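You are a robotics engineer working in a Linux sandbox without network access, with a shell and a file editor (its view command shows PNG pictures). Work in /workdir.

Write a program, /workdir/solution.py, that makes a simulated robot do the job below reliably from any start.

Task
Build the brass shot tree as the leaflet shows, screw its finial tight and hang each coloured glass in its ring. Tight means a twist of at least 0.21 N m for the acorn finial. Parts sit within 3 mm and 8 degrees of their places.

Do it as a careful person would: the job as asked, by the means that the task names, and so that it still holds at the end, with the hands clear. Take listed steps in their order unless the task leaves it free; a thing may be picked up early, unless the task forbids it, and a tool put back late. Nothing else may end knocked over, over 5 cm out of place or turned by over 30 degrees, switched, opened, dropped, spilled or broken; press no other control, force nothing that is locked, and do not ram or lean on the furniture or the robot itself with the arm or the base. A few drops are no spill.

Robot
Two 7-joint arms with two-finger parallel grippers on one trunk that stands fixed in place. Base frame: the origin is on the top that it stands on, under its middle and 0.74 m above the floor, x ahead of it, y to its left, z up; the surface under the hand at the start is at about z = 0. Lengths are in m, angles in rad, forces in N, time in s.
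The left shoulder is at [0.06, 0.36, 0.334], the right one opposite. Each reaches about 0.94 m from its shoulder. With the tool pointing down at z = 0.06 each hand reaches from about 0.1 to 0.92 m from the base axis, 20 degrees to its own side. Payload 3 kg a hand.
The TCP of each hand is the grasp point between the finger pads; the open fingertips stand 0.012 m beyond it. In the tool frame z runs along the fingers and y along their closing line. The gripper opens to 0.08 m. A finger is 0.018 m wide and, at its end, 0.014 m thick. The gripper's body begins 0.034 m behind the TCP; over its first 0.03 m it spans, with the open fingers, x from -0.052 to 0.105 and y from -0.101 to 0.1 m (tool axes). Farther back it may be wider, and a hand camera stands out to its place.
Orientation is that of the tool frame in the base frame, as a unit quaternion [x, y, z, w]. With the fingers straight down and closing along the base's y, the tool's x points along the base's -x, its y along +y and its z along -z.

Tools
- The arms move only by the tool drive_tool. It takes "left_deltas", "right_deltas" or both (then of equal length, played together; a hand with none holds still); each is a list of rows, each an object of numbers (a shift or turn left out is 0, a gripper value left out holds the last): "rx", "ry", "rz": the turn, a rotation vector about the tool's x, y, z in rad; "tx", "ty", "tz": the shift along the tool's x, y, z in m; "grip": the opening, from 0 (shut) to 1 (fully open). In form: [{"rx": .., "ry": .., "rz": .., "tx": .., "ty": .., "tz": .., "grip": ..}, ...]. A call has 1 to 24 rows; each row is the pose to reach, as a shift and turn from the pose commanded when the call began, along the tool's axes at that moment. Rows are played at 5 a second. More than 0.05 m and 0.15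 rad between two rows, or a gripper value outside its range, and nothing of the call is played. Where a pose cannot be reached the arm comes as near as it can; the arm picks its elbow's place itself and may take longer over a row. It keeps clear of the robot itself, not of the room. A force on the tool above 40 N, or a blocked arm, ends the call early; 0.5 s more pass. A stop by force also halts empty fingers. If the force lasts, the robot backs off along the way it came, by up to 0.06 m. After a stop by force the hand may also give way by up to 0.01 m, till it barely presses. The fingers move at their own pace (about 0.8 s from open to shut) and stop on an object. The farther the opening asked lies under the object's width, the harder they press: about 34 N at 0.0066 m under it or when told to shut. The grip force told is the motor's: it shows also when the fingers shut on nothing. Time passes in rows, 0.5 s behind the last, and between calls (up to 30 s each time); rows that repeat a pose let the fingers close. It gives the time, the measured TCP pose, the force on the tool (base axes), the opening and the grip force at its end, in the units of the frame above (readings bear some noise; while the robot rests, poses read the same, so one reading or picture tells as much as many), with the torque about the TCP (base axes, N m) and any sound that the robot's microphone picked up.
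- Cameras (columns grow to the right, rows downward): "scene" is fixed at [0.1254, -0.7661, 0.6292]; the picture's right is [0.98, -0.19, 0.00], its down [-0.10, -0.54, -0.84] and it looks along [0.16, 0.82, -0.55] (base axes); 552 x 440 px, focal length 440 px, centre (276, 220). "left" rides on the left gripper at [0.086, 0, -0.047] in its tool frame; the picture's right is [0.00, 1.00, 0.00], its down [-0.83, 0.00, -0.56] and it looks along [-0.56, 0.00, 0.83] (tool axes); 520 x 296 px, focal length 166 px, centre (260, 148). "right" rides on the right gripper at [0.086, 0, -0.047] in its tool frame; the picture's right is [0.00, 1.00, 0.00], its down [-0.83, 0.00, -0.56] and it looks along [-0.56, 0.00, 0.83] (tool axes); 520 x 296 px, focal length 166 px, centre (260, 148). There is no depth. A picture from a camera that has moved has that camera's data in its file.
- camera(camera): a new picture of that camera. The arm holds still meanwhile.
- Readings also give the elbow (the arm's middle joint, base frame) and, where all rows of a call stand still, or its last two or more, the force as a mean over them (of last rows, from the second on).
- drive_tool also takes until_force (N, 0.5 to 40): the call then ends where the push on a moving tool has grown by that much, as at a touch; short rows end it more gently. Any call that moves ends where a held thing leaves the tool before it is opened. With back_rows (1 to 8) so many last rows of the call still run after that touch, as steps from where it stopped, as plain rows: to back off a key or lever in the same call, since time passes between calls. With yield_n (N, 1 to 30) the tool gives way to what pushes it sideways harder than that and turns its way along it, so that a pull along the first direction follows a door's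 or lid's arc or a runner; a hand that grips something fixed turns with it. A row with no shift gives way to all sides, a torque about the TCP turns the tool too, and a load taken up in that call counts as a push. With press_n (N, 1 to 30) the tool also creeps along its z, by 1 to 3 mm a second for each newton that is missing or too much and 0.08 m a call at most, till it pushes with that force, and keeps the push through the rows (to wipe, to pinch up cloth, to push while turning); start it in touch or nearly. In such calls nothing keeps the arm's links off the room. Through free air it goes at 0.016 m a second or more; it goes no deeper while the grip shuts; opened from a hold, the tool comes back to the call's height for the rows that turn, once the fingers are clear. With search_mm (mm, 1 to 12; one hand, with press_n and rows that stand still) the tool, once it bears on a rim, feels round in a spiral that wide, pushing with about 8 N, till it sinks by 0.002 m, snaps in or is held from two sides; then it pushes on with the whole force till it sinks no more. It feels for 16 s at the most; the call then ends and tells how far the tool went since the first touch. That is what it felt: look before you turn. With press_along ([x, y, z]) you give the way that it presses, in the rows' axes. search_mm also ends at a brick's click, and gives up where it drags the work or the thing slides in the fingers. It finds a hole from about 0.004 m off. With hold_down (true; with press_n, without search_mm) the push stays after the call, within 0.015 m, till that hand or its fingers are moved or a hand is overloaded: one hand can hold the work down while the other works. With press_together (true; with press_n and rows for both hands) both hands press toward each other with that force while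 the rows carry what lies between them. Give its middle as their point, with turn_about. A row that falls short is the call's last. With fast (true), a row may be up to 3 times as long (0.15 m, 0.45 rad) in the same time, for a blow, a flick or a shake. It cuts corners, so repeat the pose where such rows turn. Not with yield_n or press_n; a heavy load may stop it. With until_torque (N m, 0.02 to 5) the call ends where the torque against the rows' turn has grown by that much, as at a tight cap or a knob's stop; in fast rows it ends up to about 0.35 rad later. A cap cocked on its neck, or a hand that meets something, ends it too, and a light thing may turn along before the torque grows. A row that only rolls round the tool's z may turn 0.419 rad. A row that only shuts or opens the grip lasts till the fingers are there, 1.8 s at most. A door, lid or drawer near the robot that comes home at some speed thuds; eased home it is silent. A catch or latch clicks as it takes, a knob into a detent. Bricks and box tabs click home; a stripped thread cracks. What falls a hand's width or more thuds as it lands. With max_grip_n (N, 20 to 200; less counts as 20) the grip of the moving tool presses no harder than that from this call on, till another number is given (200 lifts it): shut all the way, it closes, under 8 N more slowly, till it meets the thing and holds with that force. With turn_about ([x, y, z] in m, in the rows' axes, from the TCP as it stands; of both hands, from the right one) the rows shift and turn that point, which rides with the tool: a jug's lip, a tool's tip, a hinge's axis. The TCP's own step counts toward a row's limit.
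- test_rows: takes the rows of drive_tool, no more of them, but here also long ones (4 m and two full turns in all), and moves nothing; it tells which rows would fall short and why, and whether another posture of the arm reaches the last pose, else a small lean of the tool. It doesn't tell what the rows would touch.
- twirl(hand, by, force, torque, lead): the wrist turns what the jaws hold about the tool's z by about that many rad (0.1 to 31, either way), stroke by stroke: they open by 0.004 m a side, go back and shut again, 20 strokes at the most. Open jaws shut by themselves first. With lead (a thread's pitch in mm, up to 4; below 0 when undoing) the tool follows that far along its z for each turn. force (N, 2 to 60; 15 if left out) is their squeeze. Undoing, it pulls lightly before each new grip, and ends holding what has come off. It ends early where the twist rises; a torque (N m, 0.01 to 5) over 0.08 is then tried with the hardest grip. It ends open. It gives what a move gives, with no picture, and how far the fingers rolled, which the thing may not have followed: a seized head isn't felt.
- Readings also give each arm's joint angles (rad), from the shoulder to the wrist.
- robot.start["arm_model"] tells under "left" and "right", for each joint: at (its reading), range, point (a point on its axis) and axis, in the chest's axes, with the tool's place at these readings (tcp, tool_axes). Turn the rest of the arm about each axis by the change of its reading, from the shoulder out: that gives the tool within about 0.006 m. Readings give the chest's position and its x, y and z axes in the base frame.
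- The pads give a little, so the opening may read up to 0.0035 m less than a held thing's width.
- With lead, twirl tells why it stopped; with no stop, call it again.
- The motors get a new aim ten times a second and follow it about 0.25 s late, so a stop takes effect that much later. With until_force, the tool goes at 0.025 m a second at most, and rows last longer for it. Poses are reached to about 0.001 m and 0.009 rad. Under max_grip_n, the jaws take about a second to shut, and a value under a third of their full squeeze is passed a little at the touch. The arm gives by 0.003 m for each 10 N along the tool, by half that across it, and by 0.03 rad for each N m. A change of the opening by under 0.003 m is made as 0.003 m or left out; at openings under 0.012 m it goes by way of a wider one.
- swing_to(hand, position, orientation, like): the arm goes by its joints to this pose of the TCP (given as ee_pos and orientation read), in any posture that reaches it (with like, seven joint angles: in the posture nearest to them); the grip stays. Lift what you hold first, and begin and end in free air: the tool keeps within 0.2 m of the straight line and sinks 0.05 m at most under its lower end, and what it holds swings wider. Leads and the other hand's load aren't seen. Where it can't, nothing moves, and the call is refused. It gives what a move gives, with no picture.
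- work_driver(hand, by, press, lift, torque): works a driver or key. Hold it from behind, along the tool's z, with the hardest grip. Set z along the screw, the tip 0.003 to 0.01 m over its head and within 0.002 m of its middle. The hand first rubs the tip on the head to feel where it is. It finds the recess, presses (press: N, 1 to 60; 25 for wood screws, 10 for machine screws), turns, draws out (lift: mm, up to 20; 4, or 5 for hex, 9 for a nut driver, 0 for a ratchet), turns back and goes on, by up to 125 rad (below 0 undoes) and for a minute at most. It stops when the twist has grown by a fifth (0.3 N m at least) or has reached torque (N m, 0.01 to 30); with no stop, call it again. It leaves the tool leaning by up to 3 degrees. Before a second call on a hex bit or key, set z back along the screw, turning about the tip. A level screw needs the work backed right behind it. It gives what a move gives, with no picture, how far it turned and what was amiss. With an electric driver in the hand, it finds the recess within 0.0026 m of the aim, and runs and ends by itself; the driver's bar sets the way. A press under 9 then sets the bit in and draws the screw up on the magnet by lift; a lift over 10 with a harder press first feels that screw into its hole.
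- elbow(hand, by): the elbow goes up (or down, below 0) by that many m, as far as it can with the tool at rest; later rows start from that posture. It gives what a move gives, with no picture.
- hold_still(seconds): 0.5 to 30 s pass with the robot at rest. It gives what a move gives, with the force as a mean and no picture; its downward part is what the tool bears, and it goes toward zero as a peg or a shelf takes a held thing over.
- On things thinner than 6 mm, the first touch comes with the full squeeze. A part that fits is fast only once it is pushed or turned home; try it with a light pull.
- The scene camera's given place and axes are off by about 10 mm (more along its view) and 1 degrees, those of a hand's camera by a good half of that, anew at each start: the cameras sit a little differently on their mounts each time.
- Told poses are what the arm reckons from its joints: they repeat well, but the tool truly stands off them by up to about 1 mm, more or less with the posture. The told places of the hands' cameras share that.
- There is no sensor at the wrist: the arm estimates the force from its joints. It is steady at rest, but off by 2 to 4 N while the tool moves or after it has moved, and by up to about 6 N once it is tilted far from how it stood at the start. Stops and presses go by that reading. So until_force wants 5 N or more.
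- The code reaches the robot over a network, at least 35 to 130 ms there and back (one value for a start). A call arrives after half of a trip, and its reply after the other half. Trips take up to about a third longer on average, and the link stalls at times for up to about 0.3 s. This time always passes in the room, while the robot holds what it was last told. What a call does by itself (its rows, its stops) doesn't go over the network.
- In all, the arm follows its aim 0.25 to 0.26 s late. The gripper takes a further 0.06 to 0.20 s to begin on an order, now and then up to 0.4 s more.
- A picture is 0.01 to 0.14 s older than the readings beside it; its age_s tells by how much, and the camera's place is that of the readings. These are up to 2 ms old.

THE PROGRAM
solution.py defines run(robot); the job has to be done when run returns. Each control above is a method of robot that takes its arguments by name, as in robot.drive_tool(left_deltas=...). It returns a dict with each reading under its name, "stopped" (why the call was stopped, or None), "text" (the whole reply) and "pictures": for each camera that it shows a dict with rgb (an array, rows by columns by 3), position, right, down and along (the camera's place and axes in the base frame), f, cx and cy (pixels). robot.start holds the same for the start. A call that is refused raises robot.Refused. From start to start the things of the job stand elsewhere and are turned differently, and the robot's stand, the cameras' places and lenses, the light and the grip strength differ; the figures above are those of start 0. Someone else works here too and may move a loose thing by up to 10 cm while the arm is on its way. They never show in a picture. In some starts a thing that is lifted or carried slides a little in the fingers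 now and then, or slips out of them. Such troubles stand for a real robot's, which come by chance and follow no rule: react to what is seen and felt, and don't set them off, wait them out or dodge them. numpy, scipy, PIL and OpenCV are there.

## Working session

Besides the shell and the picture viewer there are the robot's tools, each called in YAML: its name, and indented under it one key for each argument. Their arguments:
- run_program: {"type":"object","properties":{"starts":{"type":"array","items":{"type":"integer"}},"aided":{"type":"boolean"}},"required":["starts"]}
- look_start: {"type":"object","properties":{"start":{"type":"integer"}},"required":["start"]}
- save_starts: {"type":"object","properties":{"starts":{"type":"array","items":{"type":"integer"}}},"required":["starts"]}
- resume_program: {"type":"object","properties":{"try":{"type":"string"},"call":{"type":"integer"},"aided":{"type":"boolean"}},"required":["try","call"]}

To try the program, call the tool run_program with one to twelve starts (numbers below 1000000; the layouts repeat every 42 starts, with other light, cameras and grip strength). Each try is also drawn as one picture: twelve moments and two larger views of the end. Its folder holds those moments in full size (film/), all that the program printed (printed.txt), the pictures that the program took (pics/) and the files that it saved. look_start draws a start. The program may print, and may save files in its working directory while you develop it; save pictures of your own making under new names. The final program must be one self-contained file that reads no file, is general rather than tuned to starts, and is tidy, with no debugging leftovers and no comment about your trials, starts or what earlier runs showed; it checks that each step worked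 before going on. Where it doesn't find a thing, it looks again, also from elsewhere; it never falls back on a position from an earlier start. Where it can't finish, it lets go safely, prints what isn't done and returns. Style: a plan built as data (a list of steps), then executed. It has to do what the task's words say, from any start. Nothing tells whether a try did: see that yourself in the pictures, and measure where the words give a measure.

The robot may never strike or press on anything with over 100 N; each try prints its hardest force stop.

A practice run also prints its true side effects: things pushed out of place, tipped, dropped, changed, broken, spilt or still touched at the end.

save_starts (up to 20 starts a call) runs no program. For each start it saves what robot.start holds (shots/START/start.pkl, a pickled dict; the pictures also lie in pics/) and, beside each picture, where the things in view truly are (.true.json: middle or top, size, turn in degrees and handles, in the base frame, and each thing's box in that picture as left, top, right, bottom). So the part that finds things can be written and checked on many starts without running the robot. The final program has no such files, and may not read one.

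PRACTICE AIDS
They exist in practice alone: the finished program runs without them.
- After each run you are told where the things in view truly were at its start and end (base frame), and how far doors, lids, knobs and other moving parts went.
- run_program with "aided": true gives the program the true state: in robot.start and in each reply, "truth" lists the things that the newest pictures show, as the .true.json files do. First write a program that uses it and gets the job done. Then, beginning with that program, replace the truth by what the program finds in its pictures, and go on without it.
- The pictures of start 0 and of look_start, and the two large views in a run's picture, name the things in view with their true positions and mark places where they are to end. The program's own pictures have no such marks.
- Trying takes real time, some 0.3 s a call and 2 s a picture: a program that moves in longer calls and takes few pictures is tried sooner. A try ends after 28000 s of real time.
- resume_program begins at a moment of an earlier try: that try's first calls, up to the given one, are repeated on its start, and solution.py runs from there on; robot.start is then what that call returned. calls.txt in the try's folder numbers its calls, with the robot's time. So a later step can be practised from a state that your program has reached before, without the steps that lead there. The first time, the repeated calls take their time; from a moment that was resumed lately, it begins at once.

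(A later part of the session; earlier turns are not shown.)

```bash
cd /workdir/dev; wc -l src/*; cat src/a_* src/b_* src/c_* src/d_*
```

```text
   95 src/a_head.py
   79 src/b_chain.py
  122 src/c_things.py
  177 src/d_plan.py
  130 src/e_hand.py
  106 src/f1_edges.py
  106 src/f2_view.py
   80 src/f3_fit.py
  171 src/f4_find.py
   57 src/g_grasp.py
  115 src/h_bench.py
  200 src/i_eyes.py
  350 src/j_job.py
 1788 total
"""Builds the brass shot tree, tightens its finial and hangs the six glasses."""
from dataclasses import dataclass, field, replace
from functools import cached_property, lru_cache
from itertools import islice, product

import cv2
import numpy as np
from scipy import ndimage
from scipy.optimize import least_squares
from scipy.spatial import cKDTree
from scipy.spatial.transform import Rotation

HANDS = ('left', 'right')
UP = np.array([0., 0., 1.])
rad = np.radians


class Trouble(Exception):
    """A step did not go as planned."""


class Refusal(Trouble):
    """The robot would not carry out a call."""


# ------------------------------------------------------------------ geometry

def turn(vector):
    return Rotation.from_rotvec(vector).as_matrix()


def rotvec(matrix):
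    return Rotation.from_matrix(matrix).as_rotvec()


def heading(angle):
    return np.stack([np.cos(angle), np.sin(angle), 0. * angle], -1)


def bearing(vector):
    return np.arctan2(vector[..., 1], vector[..., 0])


def unit(vector):
    return vector / np.linalg.norm(vector, axis=-1, keepdims=True)


def wrap(angle, period=2 * np.pi):
    return (angle + period / 2) % period - period / 2


def at_height(point, z):
    return np.array([point[0], point[1], z])


def apart(a, b):
    """Level distance between points."""
    return np.linalg.norm((np.asarray(a)[..., :2] - np.asarray(b)[..., :2]), axis=-1)


def tool_axes(yaw, tilt=0.):
    """Fingers down, swung by tilt about their closing line; over 0 the camera is underneath."""
    c, s, ct, st = np.cos(yaw), np.sin(yaw), np.cos(tilt), np.sin(tilt)
    return np.array([[-c * ct, -s, c * st], [-s * ct, c, s * st], [-st, 0., -ct]])


@dataclass
class Pose:
    p: np.ndarray
    R: np.ndarray = field(default_factory=lambda: np.eye(3))

    def __matmul__(self, other):
        return Pose(self.p + self.R @ other.p, self.R @ other.R)

    def inverse(self):
        return Pose(-self.R.T @ self.p, self.R.T)

    def carry(self, points):
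        return points @ self.R.T + self.p

    def local(self, points):
        return (points - self.p) @ self.R

    def shifted(self, by):
        return Pose(self.p + by, self.R)

    def at_height(self, z):
        return Pose(at_height(self.p, z), self.R)

    def toward(self, other, step, angle):
        """Poses on the straight way to another one, that one included."""
        swing = rotvec(self.R.T @ other.R)
        n = int(max(np.linalg.norm(other.p - self.p) / step, np.linalg.norm(swing) / angle)) + 1
        return [Pose(self.p + (other.p - self.p) * k / n, self.R @ turn(swing * k / n))
                for k in range(1, n + 1)]


# ---------------------------------------------------------------- kinematics

class Chain:
    """One arm's kinematics and bulk, for many postures at once."""

    REST = np.array([0., -0.2, 0., 2.2, 0., 1.2, -0.7])
    WEIGHT = np.array([0.2, 0.3, 0.6, 0.3, 0.4, 0.3, 0.08])

    def __init__(self, model, chest):
        self.at = np.array(model['at'])
        self.low, self.high = np.array(model['range']).T
        self.point = np.array(model['point']) + chest
        self.axis = unit(np.array(model['axis']))
        self.tool = Pose(np.array(model['tcp']) + chest, turn(rotvec(np.array(model['tool_axes']).T)))
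        self.cross = np.array([np.cross(np.eye(3), a) for a in self.axis])
        self.shoulder, _, upper, elbow, wrist, _, flange = self.point
        along = self.axis[4] * np.sign(self.axis[4] @ (wrist - elbow))
        head, side, z = flange - 0.107 * self.tool.R[:, 2], self.axis[5], self.tool.R[:, 2]
        bulk = [(1, (self.shoulder + upper) / 2, 0.065), (2, upper, 0.065),
                (2, elbow + 0.055 * self.axis[3], 0.062), (3, elbow - 0.055 * self.axis[3], 0.062),
                (3, wrist - 0.31 * along, 0.064), (4, wrist - 0.24 * along, 0.066),
                (4, wrist - 0.18 * along + 0.05 * side, 0.06), (4, wrist - 0.11 * along + 0.085 * side, 0.044),
                (4, wrist - 0.055 * along + 0.085 * side, 0.046), (4, wrist + 0.085 * side, 0.056),
                (4, wrist + 0.035 * side, 0.056), (5, wrist, 0.054), (5, (wrist + head) / 2, 0.054),
                (5, head, 0.052), (5, head - 0.045 * z, 0.05), (5, head + 0.04 * z, 0.048)]
        self.link, self.centre, self.radius = (np.array(column) for column in zip(*bulk))

    def links(self, q):
        R, t, frames = np.eye(3), np.zeros((len(q), 3)), []
        for angle, K, point in zip((q - self.at).T[:, :, None, None], self.cross, self.point):
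            turned = R @ (np.eye(3) + np.sin(angle) * K + (1 - np.cos(angle)) * (K @ K))
            R, t = turned, t + (R - turned) @ point
            frames.append((R, t))
        return tuple(np.stack(column, 1) for column in zip(*frames))

    def forward(self, q):
        """TCP, tool axes and Jacobian."""
        R, t = self.links(q)
        tcp = R[:, 6] @ self.tool.p + t[:, 6]
        axis = np.einsum('njab,jb->nja', R, self.axis)
        point = np.einsum('njab,jb->nja', R, self.point) + t
        jacobian = np.concatenate([np.cross(axis, tcp[:, None] - point), axis], 2)
        return tcp, R[:, 6] @ self.tool.R, jacobian.transpose(0, 2, 1)

    def balls(self, q):
        R, t = self.links(q)
        return np.einsum('njab,jb->nja', R[:, self.link], self.centre) + t[:, self.link]

    def follow(self, q, p, R, rounds=3, damping=1e-4):
        """Moves the joints as little as possible toward poses; tells which were reached."""
        for k in range(rounds + 1):
            tcp, axes, J = self.forward(q)
            error = np.concatenate([p - tcp, rotvec(R @ axes.transpose(0, 2, 1))], 1)
            if k < rounds:
                Jt = J.transpose(0, 2, 1)
                step = (Jt @ np.linalg.solve(J @ Jt + damping * np.eye(6), error[..., None]))[..., 0]
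                step /= np.maximum(1, np.abs(step).max(1, keepdims=True) / 0.5)
                q = np.clip(q + step, self.low, self.high)
        return q, np.abs(error).max(1) < 2e-3

    def seeds(self, p, R):
        """Eight postures for each pose from which to solve."""
        azimuth = bearing(p - self.shoulder)
        sense = self.axis[0, 2]
        roll = sense * wrap(azimuth - bearing(R[:, :, 1]) + np.pi / 2)
        q = np.tile(self.REST, (len(p), 8, 1))
        q[:, :, 2] = [0, 0, 0.5, -0.5, 1., -1., 0.3, -0.3]
        q[:, :, 4] = [0, 0, 0, 0, 0, 0, 1.3, -1.3]
        q[:, :, 0] = sense * azimuth[:, None] - 0.9 * q[:, :, 2]
        q[:, :, 6] = self.REST[6] + wrap(roll - self.REST[6])[:, None]
        q[:, 1, 6] = 2 * self.REST[6] - q[:, 1, 6]
        return np.clip(q, self.low + 0.1, self.high - 0.1)

    def strain(self, q):
        """How awkward postures are."""
        margin = np.minimum(q - self.low, self.high - q).min(-1)
        return (q - self.REST) ** 2 @ self.WEIGHT + 40 * np.maximum(0.22 - margin, 0) + 99 * (margin < 0.04)


# -------------------------------------------------------------------- things

REACH = {'long arm': 0.1265, 'medium arm': 0.0975, 'short arm': 0.0685}    # hub to a ring's middle
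COLOURS = ('green glass', 'orange glass', 'blue glass')
RING_OUT, RING_IN, BAR_HALF, PLATE = 0.0246, 0.0198, 0.004, 0.004
DISC_RADIUS, DISC_TOP, COLLAR_TOP, HEX_TOP, STUD_FOOT, STUD_TOP = 0.075, 0.014, 0.058, 0.1985, 0.2025, 0.216
HEX_CORNER, STUD_RADIUS = 0.0063, 0.0035
GLASS_STEP = 0.029                                                          # its foot hangs so far under a ring's top
PROFILES = {                                                                # (radius, height) of what is round
    'hub': [(0.0139, 0.), (0.0137, 0.0178)],
    'sleeve': [(0.0098, 0.), (0.0098, 0.046)],
    'glass': [(0.0156, 0.0005), (0.0182, 0.028), (0.022, 0.0325), (0.0237, 0.058)],
    'finial': [(0.0138, 0.), (0.0139, 0.016), (0.008, 0.019), (0.0105, 0.024), (0.011, 0.028),
               (0.0095, 0.034), (0.006, 0.039), (0.001, 0.041)],
    'stand': [(DISC_RADIUS, 0.), (DISC_RADIUS, DISC_TOP), (0.013, DISC_TOP + 1e-4), (0.013, COLLAR_TOP),
              (0.0055, COLLAR_TOP + 1e-4), (0.0055, HEX_TOP), (STUD_RADIUS, STUD_FOOT), (STUD_RADIUS, STUD_TOP)]}
LYING_TILT = {'finial': rad(102), 'sleeve': rad(90), 'glass': rad(86)}      # of the axis, on the table


def circle(radius, z=0., x=0., step=0.008):
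    n = max(6, int(2 * np.pi * radius / step))
    return radius * heading(np.arange(n) * 2 * np.pi / n) + [x, 0., z]


def segment(a, b, step=0.008):
    return np.linspace(a, b, int(np.linalg.norm(np.subtract(b, a)) / step) + 2)


def padded(points, radius):
    """Points as balls: rows of x, y, z and radius."""
    return np.column_stack([points, np.full(len(points), radius)])


@dataclass(eq=False)
class Thing:
    """Its frame lies in the middle of its underside, z along its axis, x along an arm's bar."""
    kind: str
    pose: Pose
    placed: bool = False           # part of the tree
    lost: bool = False             # last seen at its pose, but no longer there

    @property
    def shape(self):
        return 'hub' if self.kind in REACH else 'glass' if self.kind in COLOURS else self.kind

    @property
    def profile(self):
        return np.array(PROFILES[self.shape])

    @property
    def height(self):
        return self.profile[-1, 1]

    @property
    def middle(self):
        return self.pose.p + self.pose.R[:, 2] * self.height / 2

    @property
    def yaw(self):
        return bearing(self.pose.R[:, 0])

    @property
    def upright(self):
        return bool(self.pose.R[2, 2] > 0.9)

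    @property
    def loose(self):
        return not self.placed and not self.lost

    def radius_at(self, z):
        return np.interp(z, self.profile[:, 1], self.profile[:, 0])

    @property
    def skin(self):
        return skin_of(self.kind)

    def balls(self):
        return padded(self.pose.carry(self.skin), 0.001)


@lru_cache(None)
def skin_of(kind):
    """Points all over a thing, in its own frame."""
    thing = Thing(kind, None)
    levels = np.linspace(0, thing.height, int(thing.height / 0.012) + 2)
    points = [circle(thing.radius_at(z), z, step=0.01) for z in levels]
    if kind in REACH:
        reach = REACH[kind]
        points += [circle(RING_OUT, PLATE / 2, side * reach) for side in (1, -1)]
        points += [segment([RING_OUT - reach, y, PLATE / 2], [reach - RING_OUT, y, PLATE / 2], 0.012)
                   for y in (BAR_HALF, -BAR_HALF)]
    if kind == 'stand':
        points += [circle(r, DISC_TOP, step=0.012) for r in (0.035, 0.055, DISC_RADIUS)]
    return np.concatenate(points)


def standing(point, yaw=0., z=0.):
    return Pose(at_height(point, z), turn(UP * yaw))


def lying(thing, point, direction):
    """A round thing on its side with its middle over a point and its top toward a bearing."""
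    radius, z = thing.profile.T
    R = turn(UP * direction) @ turn([0, LYING_TILT[thing.shape], 0])
    foot = at_height(point, 0.) - R[:, 2] * thing.height / 2
    return Pose(at_height(foot, (radius * abs(R[2, 0]) - z * R[2, 2]).max()), R)


def trunk_balls(shoulders):
    """The robot's own fixed parts: the pole with its foot and plate, and the arms' feet."""
    parts = [padded(segment([0., 0., 0.1], [-0.19, 0., 0.9], 0.02), 0.024),
             padded(np.array([[0., 0., 0.], [0., 0., 0.025], [0., 0., 0.05]]), 0.056)]
    parts += [padded(segment([-0.11, y, 0.083], [0.066, y, 0.083], 0.014), 0.017) for y in (-0.016, 0., 0.016)]
    for shoulder in shoulders:
        parts += [padded(segment(at_height(shoulder, 0.), at_height(shoulder, 0.1), 0.04), 0.085),
                  padded(segment(at_height(shoulder, 0.15), at_height(shoulder, 0.25), 0.04), 0.072),
                  padded(shoulder[None], 0.135)]
        parts += [padded(np.array([at_height(shoulder, 0.02) + [x, y, 0.] for x in (-0.1, -0.05, 0.)]), 0.065)
                  for y in (-0.04, 0.04)]
    return np.concatenate(parts)


# ------------------------------------------------------- clearance and reach

SAFE_Z = 0.35          # the TCP swings at this height, over all that stands about
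TIGHT, ROOMY = 0.005, 0.025
HAND_BOXES = [         # tool frame, lowest and highest corner
    [(-0.024, -0.104, -0.06), (0.024, 0.104, -0.034)], [(-0.033, -0.104, -0.12), (0.033, 0.104, -0.06)],
    [(-0.053, -0.022, -0.09), (0., 0.022, -0.043)], [(0.07, -0.018, -0.085), (0.107, 0.018, -0.045)],
    [(0., -0.012, -0.11), (0.09, 0.012, -0.07)], [(-0.045, -0.045, -0.17), (0.045, 0.045, -0.1)],
    [(0., 0., -0.15), (0.075, 0.08, -0.105)]]


def hand_boxes(gap):
    """With no gap given, the fingers are left out."""
    if gap is None:
        return np.array(HAND_BOXES, np.float32)
    fingers = [[(-0.009, -gap / 2 - 0.015, -0.012), (0.009, gap / 2 + 0.015, 0.012)],
               [(-0.011, -gap / 2 - 0.027, -0.034), (0.011, gap / 2 + 0.027, -0.008)]]
    return np.array(fingers + HAND_BOXES, np.float32)


@dataclass
class Space:
    """What a hand has to keep clear of: balls, the table and the wall ahead."""
    balls: np.ndarray
    wall: float

    def around(self, points, distance):
        low, high = points.min(0) - distance, points.max(0) + distance
        centre, radius = self.balls[:, :3], self.balls[:, 3:]
        return self.balls[((centre + radius > low) & (centre - radius < high)).all(1)].astype(np.float32)

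    def hand_room(self, p, R, gap):
        """Clearance of the hand in each pose; the fingertips may come down to the table."""
        boxes = hand_boxes(gap)
        corners = np.array([c for box in boxes[1:] for c in product(*box.T)]) @ R.transpose(0, 2, 1) + p[:, None]
        room = np.minimum(corners[..., 2].min(1), self.wall - corners[..., 0].max(1)).clip(None, ROOMY)
        balls = self.around(p - 0.07 * R[:, :, 2], 0.16)
        for start in range(0, len(p) if len(balls) else 0, 256):
            chunk = slice(start, start + 256)
            local = ((balls[:, :3] - p[chunk, None]) @ R[chunk]).astype(np.float32)
            margin = balls[:, 3:] + ROOMY
            pose, ball = np.nonzero(((local + margin > boxes[:, 0].min(0)) & (local - margin < boxes[:, 1].max(0))).all(2))
            near = local[pose, ball][:, None]
            outside = np.maximum(np.maximum(boxes[:, 0] - near, near - boxes[:, 1]), 0)
            np.minimum.at(room, pose + start, np.sqrt((outside ** 2).sum(2).min(1)) - balls[ball, 3])
        return room

    def load_room(self, p, R, load):
        """Clearance of a held thing, given as points in the tool frame."""
        points = load @ R.transpose(0, 2, 1) + p[:, None]
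        balls = self.around(points.reshape(-1, 3), ROOMY)
        room = np.full(len(p), ROOMY)
        for radius in np.unique(balls[:, 3]):
            distance = cKDTree(balls[balls[:, 3] == radius, :3]).query(points, distance_upper_bound=radius + ROOMY)[0]
            room = np.minimum(room, distance.min(1) - radius)
        return room

    def arm_room(self, chain, q):
        centre, radius = chain.balls(q)[:, 1:], chain.radius[1:]
        room = np.minimum(centre[..., 2] - radius, self.wall - centre[..., 0] - radius).min(1).clip(None, ROOMY)
        for size in np.unique(self.balls[:, 3]):
            tree = cKDTree(self.balls[self.balls[:, 3] == size, :3])
            distance = tree.query(centre, distance_upper_bound=size + radius.max() + ROOMY)[0]
            room = np.minimum(room, (distance - radius).min(1) - size)
        return room


@dataclass
class Way:
    """A hand's way between the swinging height and a goal, given from the goal outward."""
    goal: Pose
    cost: float = 0.
    out: tuple = ()                # corners on the way out, as shifts from the goal
    load: np.ndarray = None        # points of a held thing, in the tool frame
    note: object = None
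    hand: object = None
    posture: np.ndarray = None     # at the entry

    def corners(self):
        poses = [self.goal] + [self.goal.shifted(shift) for shift in self.out]
        return poses + [poses[-1].at_height(max(SAFE_Z, poses[-1].p[2] + 0.01))]

    def samples(self, n=12):
        corners = np.array([pose.p for pose in self.corners()])
        length = np.r_[0, np.cumsum(np.linalg.norm(np.diff(corners, axis=0), axis=1))]
        return np.stack([np.interp(np.linspace(0, 1, n) ** 1.4 * length[-1], length, c) for c in corners.T], 1)


def crowding(room):
    return np.where(room < TIGHT, np.inf, 12 * (1 - room / ROOMY) ** 2)


def clear_ways(ways, space, gap):
    """Those ways on which the hand and its load touch nothing, with the cost of a tight squeeze added."""
    if ways:
        room = space.hand_room(np.array([w.goal.p for w in ways]), np.array([w.goal.R for w in ways]), gap)
        ways = [way for way, free in zip(ways, room) if free >= TIGHT]
    if not ways:
        return []
    p = np.array([way.samples() for way in ways])
    R = np.repeat([way.goal.R for way in ways], p.shape[1], 0)
    room = space.hand_room(p.reshape(-1, 3), R, gap).reshape(p.shape[:2]).min(1)
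    return [replace(way, cost=way.cost + cost) for way, cost in zip(ways, crowding(room)) if cost < np.inf]


def reachable_ways(ways, hand, space):
    """Those ways that the arm can follow, each with its best posture and the cost of that added."""
    if not ways:
        return []
    chain = hand.chain
    p, R = np.array([way.samples() for way in ways]), np.array([way.goal.R for way in ways])
    q = chain.seeds(p[:, 0], R).reshape(-1, 7)
    index = np.repeat(np.arange(len(ways)), len(q) // len(ways))
    cost = np.zeros(len(q))
    for k in range(p.shape[1]):
        q, reached = chain.follow(q, p[index, k], R[index], *((3, 1e-4) if k else (22, 2e-3)))
        cost = np.maximum(cost, chain.strain(q) + crowding(space.arm_room(chain, q) - 0.004))
        keep = reached & (cost < 60)
        q, index, cost = q[keep], index[keep], cost[keep]
        if not len(q):
            return []
    best = [np.where(index == i, cost, np.inf).argmin() for i in np.unique(index)]
    return [replace(ways[index[k]], cost=ways[index[k]].cost + cost[k], hand=hand, posture=q[k]) for k in best]


def load_fits(way, space):
    """Whether a held thing keeps clear of all that it doesn't already lie against at the goal."""
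    if way.load is None or not len(way.load):
        return True
    p = way.samples(60)
    against = cKDTree(way.goal.carry(way.load)).query(space.balls[:, :3])[0] < space.balls[:, 3] + 0.007
    rest = Space(space.balls[~against], space.wall)
    return rest.load_room(p, np.repeat(way.goal.R[None], len(p), 0), way.load).min() > 0.004


def best_ways(ways, hands, space, gap, batch=48):
    """Yields the ways that work, roughly the cheapest first."""
    ways = sorted(ways, key=lambda way: way.cost)
    found = []
    for start in range(0, len(ways), batch):
        clear = clear_ways(ways[start:start + batch], space, gap)
        for hand in hands:
            found += reachable_ways(clear, hand, space)
        found.sort(key=lambda way: way.cost)
        bound = ways[start + batch].cost + 3 if start + batch < len(ways) else np.inf
        while found and found[0].cost <= bound:
            way = found.pop(0)
            if load_fits(way, space):
                yield way


def joint_path(postures, step):
    """Postures on the straight ways between some, the first left out."""
    return np.concatenate([np.linspace(a, b, int(np.abs(b - a)[:6].max() / step + abs(b - a)[6] / step / 3) + 2)[1:]
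                           for a, b in zip(postures, postures[1:])])


def routes(hand, goal, space):
    """Yields lists of postures over which an arm swings clear of everything, the shorter first."""
    chain, start = hand.chain, hand.read('joint angles')

    def room(q):
        p, R, _ = chain.forward(q)
        free = np.minimum(space.hand_room(p, R, hand.gap), space.arm_room(chain, q))
        if hand.thing:
            free = np.minimum(free, space.load_room(p, R, hand.grip.carry(hand.thing.skin)) - 0.002)
        return free.min()

    needed = min(0.02, room(np.array([start, goal])) - 0.002)
    scatter = np.random.default_rng(0).normal(size=(240, 7)) * np.linspace(0.1, 0.7, 240)[:, None]
    vias = np.clip((start + goal) / 2 + scatter * [1, 1, 1, 1, 1, 1, 2], chain.low + 0.15, chain.high - 0.15)
    options = [[start, goal]] + [[start, via, goal] for via in vias[chain.forward(vias)[0][:, 2] > SAFE_Z]]
    for postures in options:
        if room(np.array(postures)) >= needed and room(joint_path(postures, 0.06)) >= needed:
            yield joint_path(postures, 1.3)
```

```bash
cd /workdir/dev; cat src/e_* src/g_* src/h_*
```

```text
# --------------------------------------------------------------------- hands

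class Hand:
    """One arm: its readings and its moves, in the base frame."""

    def __init__(self, robot, name, readings):
        self.robot, self.name, self.readings = robot, name, readings
        self.chain = Chain(readings['arm_model'][name], np.array(readings['chest position']))
        self.mount = Pose(np.zeros(3))  # how its camera sits off its told place
        self.table_colour = None       # as its camera shows it
        self.thing = None              # what it holds
        self.grip = None               # and the pose of that in the tool frame
        self.rest = None               # and the pose in which it was found
        self.trail = []                # the corners by which it has come in under something

    def read(self, what):
        return np.array(self.readings[f'{self.name}_{what}'])

    @property
    def pose(self):
        return Pose(self.read('ee_pos'), Rotation.from_quat(self.read('orientation')).as_matrix())

    @property
    def gap(self):
        return float(self.read('finger_gap'))

    def call(self, control, **arguments):
        try:
            reply = getattr(self.robot, control)(**arguments)
        except self.robot.Refused as refusal:
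            raise Refusal(f'{control} was refused: {refusal}') from None
        self.readings.update(reply)
        if self.thing:
            thing, thing.pose = self.thing, self.pose @ self.grip
            if self.gap < 0.012 or 'left the tool' in (reply.get('stopped') or ''):
                self.thing, thing.lost = None, True
                raise Trouble(f'the {thing.kind} slipped out of the {self.name} hand')
        return reply

    def rows(self, poses, gap=None):
        rows = []
        for pose in poses:
            delta = self.pose.inverse() @ pose
            rows.append(dict(zip(('tx', 'ty', 'tz', 'rx', 'ry', 'rz'), map(float, (*delta.p, *rotvec(delta.R))))))
            if gap is not None:
                rows[-1]['grip'] = float(gap / 0.08)
        return {self.name + '_deltas': rows}

    def drive(self, *goals, step=0.035, gap=None, rest=0, **options):
        """Goes straight through the goals; tells whether nothing stopped it."""
        poses = [self.pose]
        for goal in goals:
            poses += poses[-1].toward(goal, step, 0.12)
        poses = poses[1:] + poses[-1:] * rest
        for start in range(0, len(poses), 24):
            reply = self.call('drive_tool', **self.rows(poses[start:start + 24], gap), **options)
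            if reply['stopped']:
                return False
            if np.linalg.norm(self.pose.p - poses[start:start + 24][-1].p) > 0.008 and 'press_n' not in options:
                raise Trouble(f'the {self.name} arm fell short')
        return True

    def move(self, *goals, **options):
        if not self.drive(*goals, **options):
            raise Trouble(f'the {self.name} hand met something')

    def feel(self, goal, step=0.004):
        """Goes slowly till the goal or a touch that lasts; tells how far short it ended."""
        for force in (6., 7., 8., 8.):
            before = self.pose.p
            if self.drive(goal, step=step, until_force=force):
                break
            if force > 6 and np.linalg.norm(self.pose.p - before) < 0.002:
                break
        return np.linalg.norm(self.pose.p - goal.p)

    def settle(self, goal):
        """Takes out what is left of a move's error."""
        for _ in range(2):
            error = self.pose.inverse() @ goal
            if np.linalg.norm(error.p) > 0.0004 or np.linalg.norm(rotvec(error.R)) > 0.01:
                self.move(goal)

    def jaws(self, gap):
        self.call('drive_tool', **self.rows([self.pose], gap))

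    def release(self):
        thing, self.thing = self.thing, None
        self.jaws(OPENING[thing.shape])

    def rise(self):
        """Goes up to the swinging height, by the way on which it came."""
        while self.trail:
            self.move(self.trail[-1])
            self.trail.pop()
        if self.pose.p[2] < SAFE_Z - 0.01:
            self.move(self.pose.at_height(SAFE_Z))

    def swing(self, pose, posture):
        """Tells whether the arm got there."""
        try:
            reply = self.call('swing_to', hand=self.name, position=pose.p.tolist(), like=posture.tolist(),
                              orientation=Rotation.from_matrix(pose.R).as_quat().tolist())
        except Refusal:
            return False
        if reply['stopped']:
            raise Trouble(f'the {self.name} arm was stopped in its swing: {reply["stopped"]}')
        return np.linalg.norm(self.pose.p - pose.p) < 0.01

    def travel(self, pose, posture, space):
        """Swings to a pose; where a route is refused, it takes another."""
        for attempt in range(6):
            route = next(islice(routes(self, posture, space), attempt, None), None)
            if route is None:
                break
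            poses = [*map(Pose, *self.chain.forward(route)[:2])][:-1] + [pose]
            if all(map(self.swing, poses, route)):
                return
        raise Trouble(f'the {self.name} arm found no way to swing')

    def balls(self):
        """The room that the arm and hand take as they stand."""
        arm = np.column_stack([self.chain.balls(self.read('joint angles')[None])[0], self.chain.radius])
        hand = [(0., y, z) for y in np.linspace(-0.08, 0.08, 5) for z in (-0.06, -0.095)]
        hand += [(0.088, 0., -0.065), (-0.025, 0., -0.065), (0., 0., -0.14), (0.04, 0.045, -0.13)]
        fingers = [(0., side * (self.gap / 2 + y), z) for side in (1, -1) for y, z in ((0.007, 0.), (0.013, -0.02))]
        return np.concatenate([arm, padded(self.pose.carry(np.array(hand)), 0.045),
                               padded(self.pose.carry(np.array(fingers)), 0.017)])


# ---------------------------------------------------------- grasps and places

OPENING = {'hub': 0.046, 'sleeve': 0.038, 'glass': 0.066, 'finial': 0.046}
TILTS = rad([0, -12, 12, -24, 24, -36, 36, -48, -62])
YAWS = rad(np.arange(0, 360, 15))


def tip_depth(tilt):
    """How far the fingertips reach under the TCP."""
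    return 0.012 * abs(np.cos(tilt)) + 0.009 * abs(np.sin(tilt))


def exits(goal, cost, **more):
    """Straight up, or first away to the side on which the hand leans."""
    ways = [Way(goal, cost, **more)]
    lean = -at_height(goal.R[:, 2], 0.)
    if np.linalg.norm(lean) > 0.3:
        ways += [Way(goal, cost + 8, (rise * UP, rise * UP + 0.08 * unit(lean)), **more) for rise in (0.022, 0.006)]
    return ways


def grasps(thing):
    """Ways to take a thing; the closing line stays level. Ways with the same note give the same grip."""
    ways = []
    if thing.upright:
        for tilt, yaw in product(TILTS, YAWS):
            cost, z = 8 * tilt ** 2, {'sleeve': 0.043, 'glass': 0.049, 'finial': 0.015}.get(thing.shape)
            if thing.kind in REACH:
                astride = abs(wrap(yaw, np.pi)) < rad(35)
                cost = 2 * cost + 2 * (not astride) + 3 * (abs(wrap(yaw, np.pi)) < rad(20))
                z = tip_depth(tilt) + (0.003 if astride else 0.0065)
            goal = Pose(thing.pose.p + z * UP, tool_axes(thing.yaw * (thing.kind in REACH) + yaw, tilt))
            ways += exits(goal, cost, note=(tilt, yaw * (thing.kind in REACH)))
    else:
        along = {'sleeve': 0.023, 'glass': 0.046, 'finial': 0.009}[thing.shape]
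        point, ground = thing.pose.p + along * thing.pose.R[:, 2], thing.balls()[:, 2].min().clip(0)
        for tilt, flip, skew in product(rad(np.arange(-60, 30, 6)), (0, np.pi), rad([0, 12, -12, 22, -22])):
            goal = Pose(at_height(point, max(point[2], ground + tip_depth(tilt) + 0.002)),
                        tool_axes(bearing(thing.pose.R[:, 2]) + flip + skew, tilt))
            ways += exits(goal, 2 * tilt ** 2 + 45 * abs(skew), note=(tilt, flip))
    return [replace(way, load=grip_on(thing, way.goal).carry(thing.skin)) for way in ways]


def grip_on(thing, tool):
    """A thing's pose in the tool frame, once the fingers have brought its axis midway between them."""
    grip = tool.inverse() @ thing.pose
    axis = grip.R[:, 2]
    square = turn(np.cross(axis, unit(axis * [1, 0, 1])))
    pivot = grip.p - axis * (axis @ grip.p)
    return Pose(pivot * [1, 0, 1] + square @ (grip.p - pivot), square @ grip.R)


def spun(pose, angles):
    """A pose turned about the upright through its origin."""
    return [Pose(pose.p, turn(UP * angle) @ pose.R) for angle in angles]


# ------------------------------------------------------------------ the bench

class Bench:
    """The hands, what is known of the things about them, and the ways that follow from it."""

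    def __init__(self, robot):
        readings = dict(robot.start)
        self.hands = [Hand(robot, name, readings) for name in HANDS]
        self.trunk = trunk_balls([hand.chain.shoulder for hand in self.hands])
        self.things, self.stand = [], None
        self.leaflets, self.clutter, self.wall = np.zeros((0, 4)), np.zeros((0, 4)), 0.8
        self.spots = np.zeros((0, 3))          # open table
        self.berths = {}
        for hand, side in zip(self.hands, (1, -1)):
            pose = Pose(hand.chain.shoulder + [0.2, 0.38 * side, 0.06], tool_axes(side * rad(40)))
            self.berths[hand] = reachable_ways([Way(pose)], hand, Space(self.trunk, self.wall))[0]

    def other(self, hand):
        return self.hands[hand is self.hands[0]]

    def besides(self, *things):
        """The other things whose places are known."""
        return [thing for thing in self.things if not thing.lost and thing not in things]

    def space(self, things):
        return Space(np.concatenate([self.trunk, self.leaflets, self.clutter, *(t.balls() for t in things)]), self.wall)

    def swing(self, way):
        hand = way.hand
        hand.rise()
        space = self.space(self.besides(hand.thing))
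        space.balls = np.concatenate([space.balls, self.other(hand).balls()])
        hand.travel(way.corners()[-1], way.posture, space)

    def park(self, hand):
        if np.linalg.norm(hand.pose.p - self.berths[hand].corners()[-1].p) > 0.02:
            self.swing(self.berths[hand])

    def enter(self, way):
        """Brings a hand to the entry of a way, with the other one aside."""
        self.park(self.other(way.hand))
        self.swing(way)

    def best(self, ways, things, gap, hands=None):
        return next(best_ways(ways, hands or self.hands, self.space(things), gap), None)

    def choose(self, thing, things, put):
        """The cheapest way to take a thing, among others, for whose grip put() finds a way on; and its cost."""
        best, known = (None, np.inf), {}
        for way in best_ways(grasps(thing), self.hands, self.space(things), OPENING[thing.shape]):
            if way.cost + 2 > best[1] or len(known) > (8 if best[0] else 40):
                break
            key = (way.hand, way.note)
            if key not in known:
                known[key] = put(way.hand, grip_on(thing, way.goal))
            if known[key] and way.cost + known[key].cost < best[1]:
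                best = (way, way.cost + known[key].cost)
        return best

    def blockers(self, thing):
        """The fewest loose things that have to go before a thing can be taken."""
        loose = [other for other in self.besides(thing) if other.loose]
        gap, options = OPENING[thing.shape], []
        for way in islice(best_ways(grasps(thing), self.hands, self.space(self.besides(thing, *loose)), gap), 60):
            spaces = [Space(other.balls(), np.inf) for other in loose]
            options.append([other for other, space in zip(loose, spaces)
                            if not clear_ways([way], space, gap) or not load_fits(way, space)])
        return min(options, key=len, default=[])

    def way_on(self, step, thing, things, hand, grip):
        """The best way to bring a held thing to its place on the tree; its note is the thing's pose at the end."""
        place, skin, space = step.place(things), thing.skin, self.space(things)
        if step.action == 'hang':
            lifts, skin = [0.], skin[skin[:, 2] > GLASS_STEP + 0.006]
        else:
            post = next(other for other in things if other.kind == 'stand')
            space.balls = space.balls[apart(space.balls, place.p) > 0.012]
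            skin = skin[np.hypot(skin[:, 0], skin[:, 1]) > 0.02]
            lifts, tool = np.arange(0.001, max(HEX_TOP - 0.008 - place.p[2], 0.0025), 0.001), place @ grip.inverse()
            room = Space(post.balls(), np.inf).hand_room(tool.p + np.outer(lifts, UP), np.tile(tool.R, (len(lifts), 1, 1)), None)
            lifts = lifts[np.minimum.accumulate(room[::-1])[::-1] >= TIGHT][:41:20]
        poses = spun(place, (0., np.pi) if thing.kind in REACH else YAWS)
        ways = [Way(pose.shifted(lift * UP) @ grip.inverse(), 5. * k, load=grip.carry(skin), note=pose.shifted(lift * UP))
                for (k, lift), pose in product(enumerate(lifts), poses)]
        return next(best_ways(ways, [hand], space, OPENING[thing.shape]), None)

    def way_aside(self, thing, rest, hand, grip):
        """The best way to put a held thing down on open table: upright if it can be, else as it rested."""
        others = self.besides(thing)
        space, spots = self.space(others), self.spots
        low = space.balls[space.balls[:, 2] < 0.15]
        room = np.min([cKDTree(low[low[:, 3] == size, :2]).query(spots[:, :2])[0] - size
                       for size in np.unique(low[:, 3])], 0)
        from_post = apart(spots, self.stand.pose.p)
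        cost = (200 * (0.1 - room).clip(0) + 300 * (0.25 - from_post).clip(0) + 15 * from_post
                + 40 * abs(spots[:, 0] - 0.38) + 99 * (apart(spots, rest.p) < 0.03))
        for other in others:
            if not other.upright:
                cost += 200 * (0.14 - apart(spots, other.middle)).clip(0)
        attitudes = []
        if thing.shape != 'finial' or rest.R[2, 2] > 0.9:
            attitudes.append((Pose(np.zeros(3)), 0.))
        if rest.R[2, 2] < 0.9:
            attitudes.append((Pose(lying(thing, UP, 0.).p * UP, rest.R), 30.))
        options = [(pose, cost[k] + extra) for k in np.argsort(cost)[:90:3] for attitude, extra in attitudes
                   for pose in spun(attitude.shifted(spots[k] * [1, 1, 0]), YAWS[::2])]
        p, R = np.array([pose.p for pose, _ in options]), np.array([pose.R for pose, _ in options])
        on_table = cKDTree(spots[:, :2]).query((thing.skin @ R.transpose(0, 2, 1) + p[:, None])[..., :2])[0].max(1) < 0.045
        options = [option for option, fits in zip(options, on_table & (space.load_room(p, R, thing.skin) > 0.012)) if fits]
        ways = [Way(pose @ grip.inverse(), cost, load=grip.carry(thing.skin), note=pose)
                for pose, cost in options + [(rest, 150.)]]
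        ways = [way for way in ways if way.goal.p[2] > tip_depth(np.arccos(way.goal.R[2, 2].clip(-1, 1))) - 0.002]
        return next(best_ways(ways, [hand], space, OPENING[thing.shape]), None)
```

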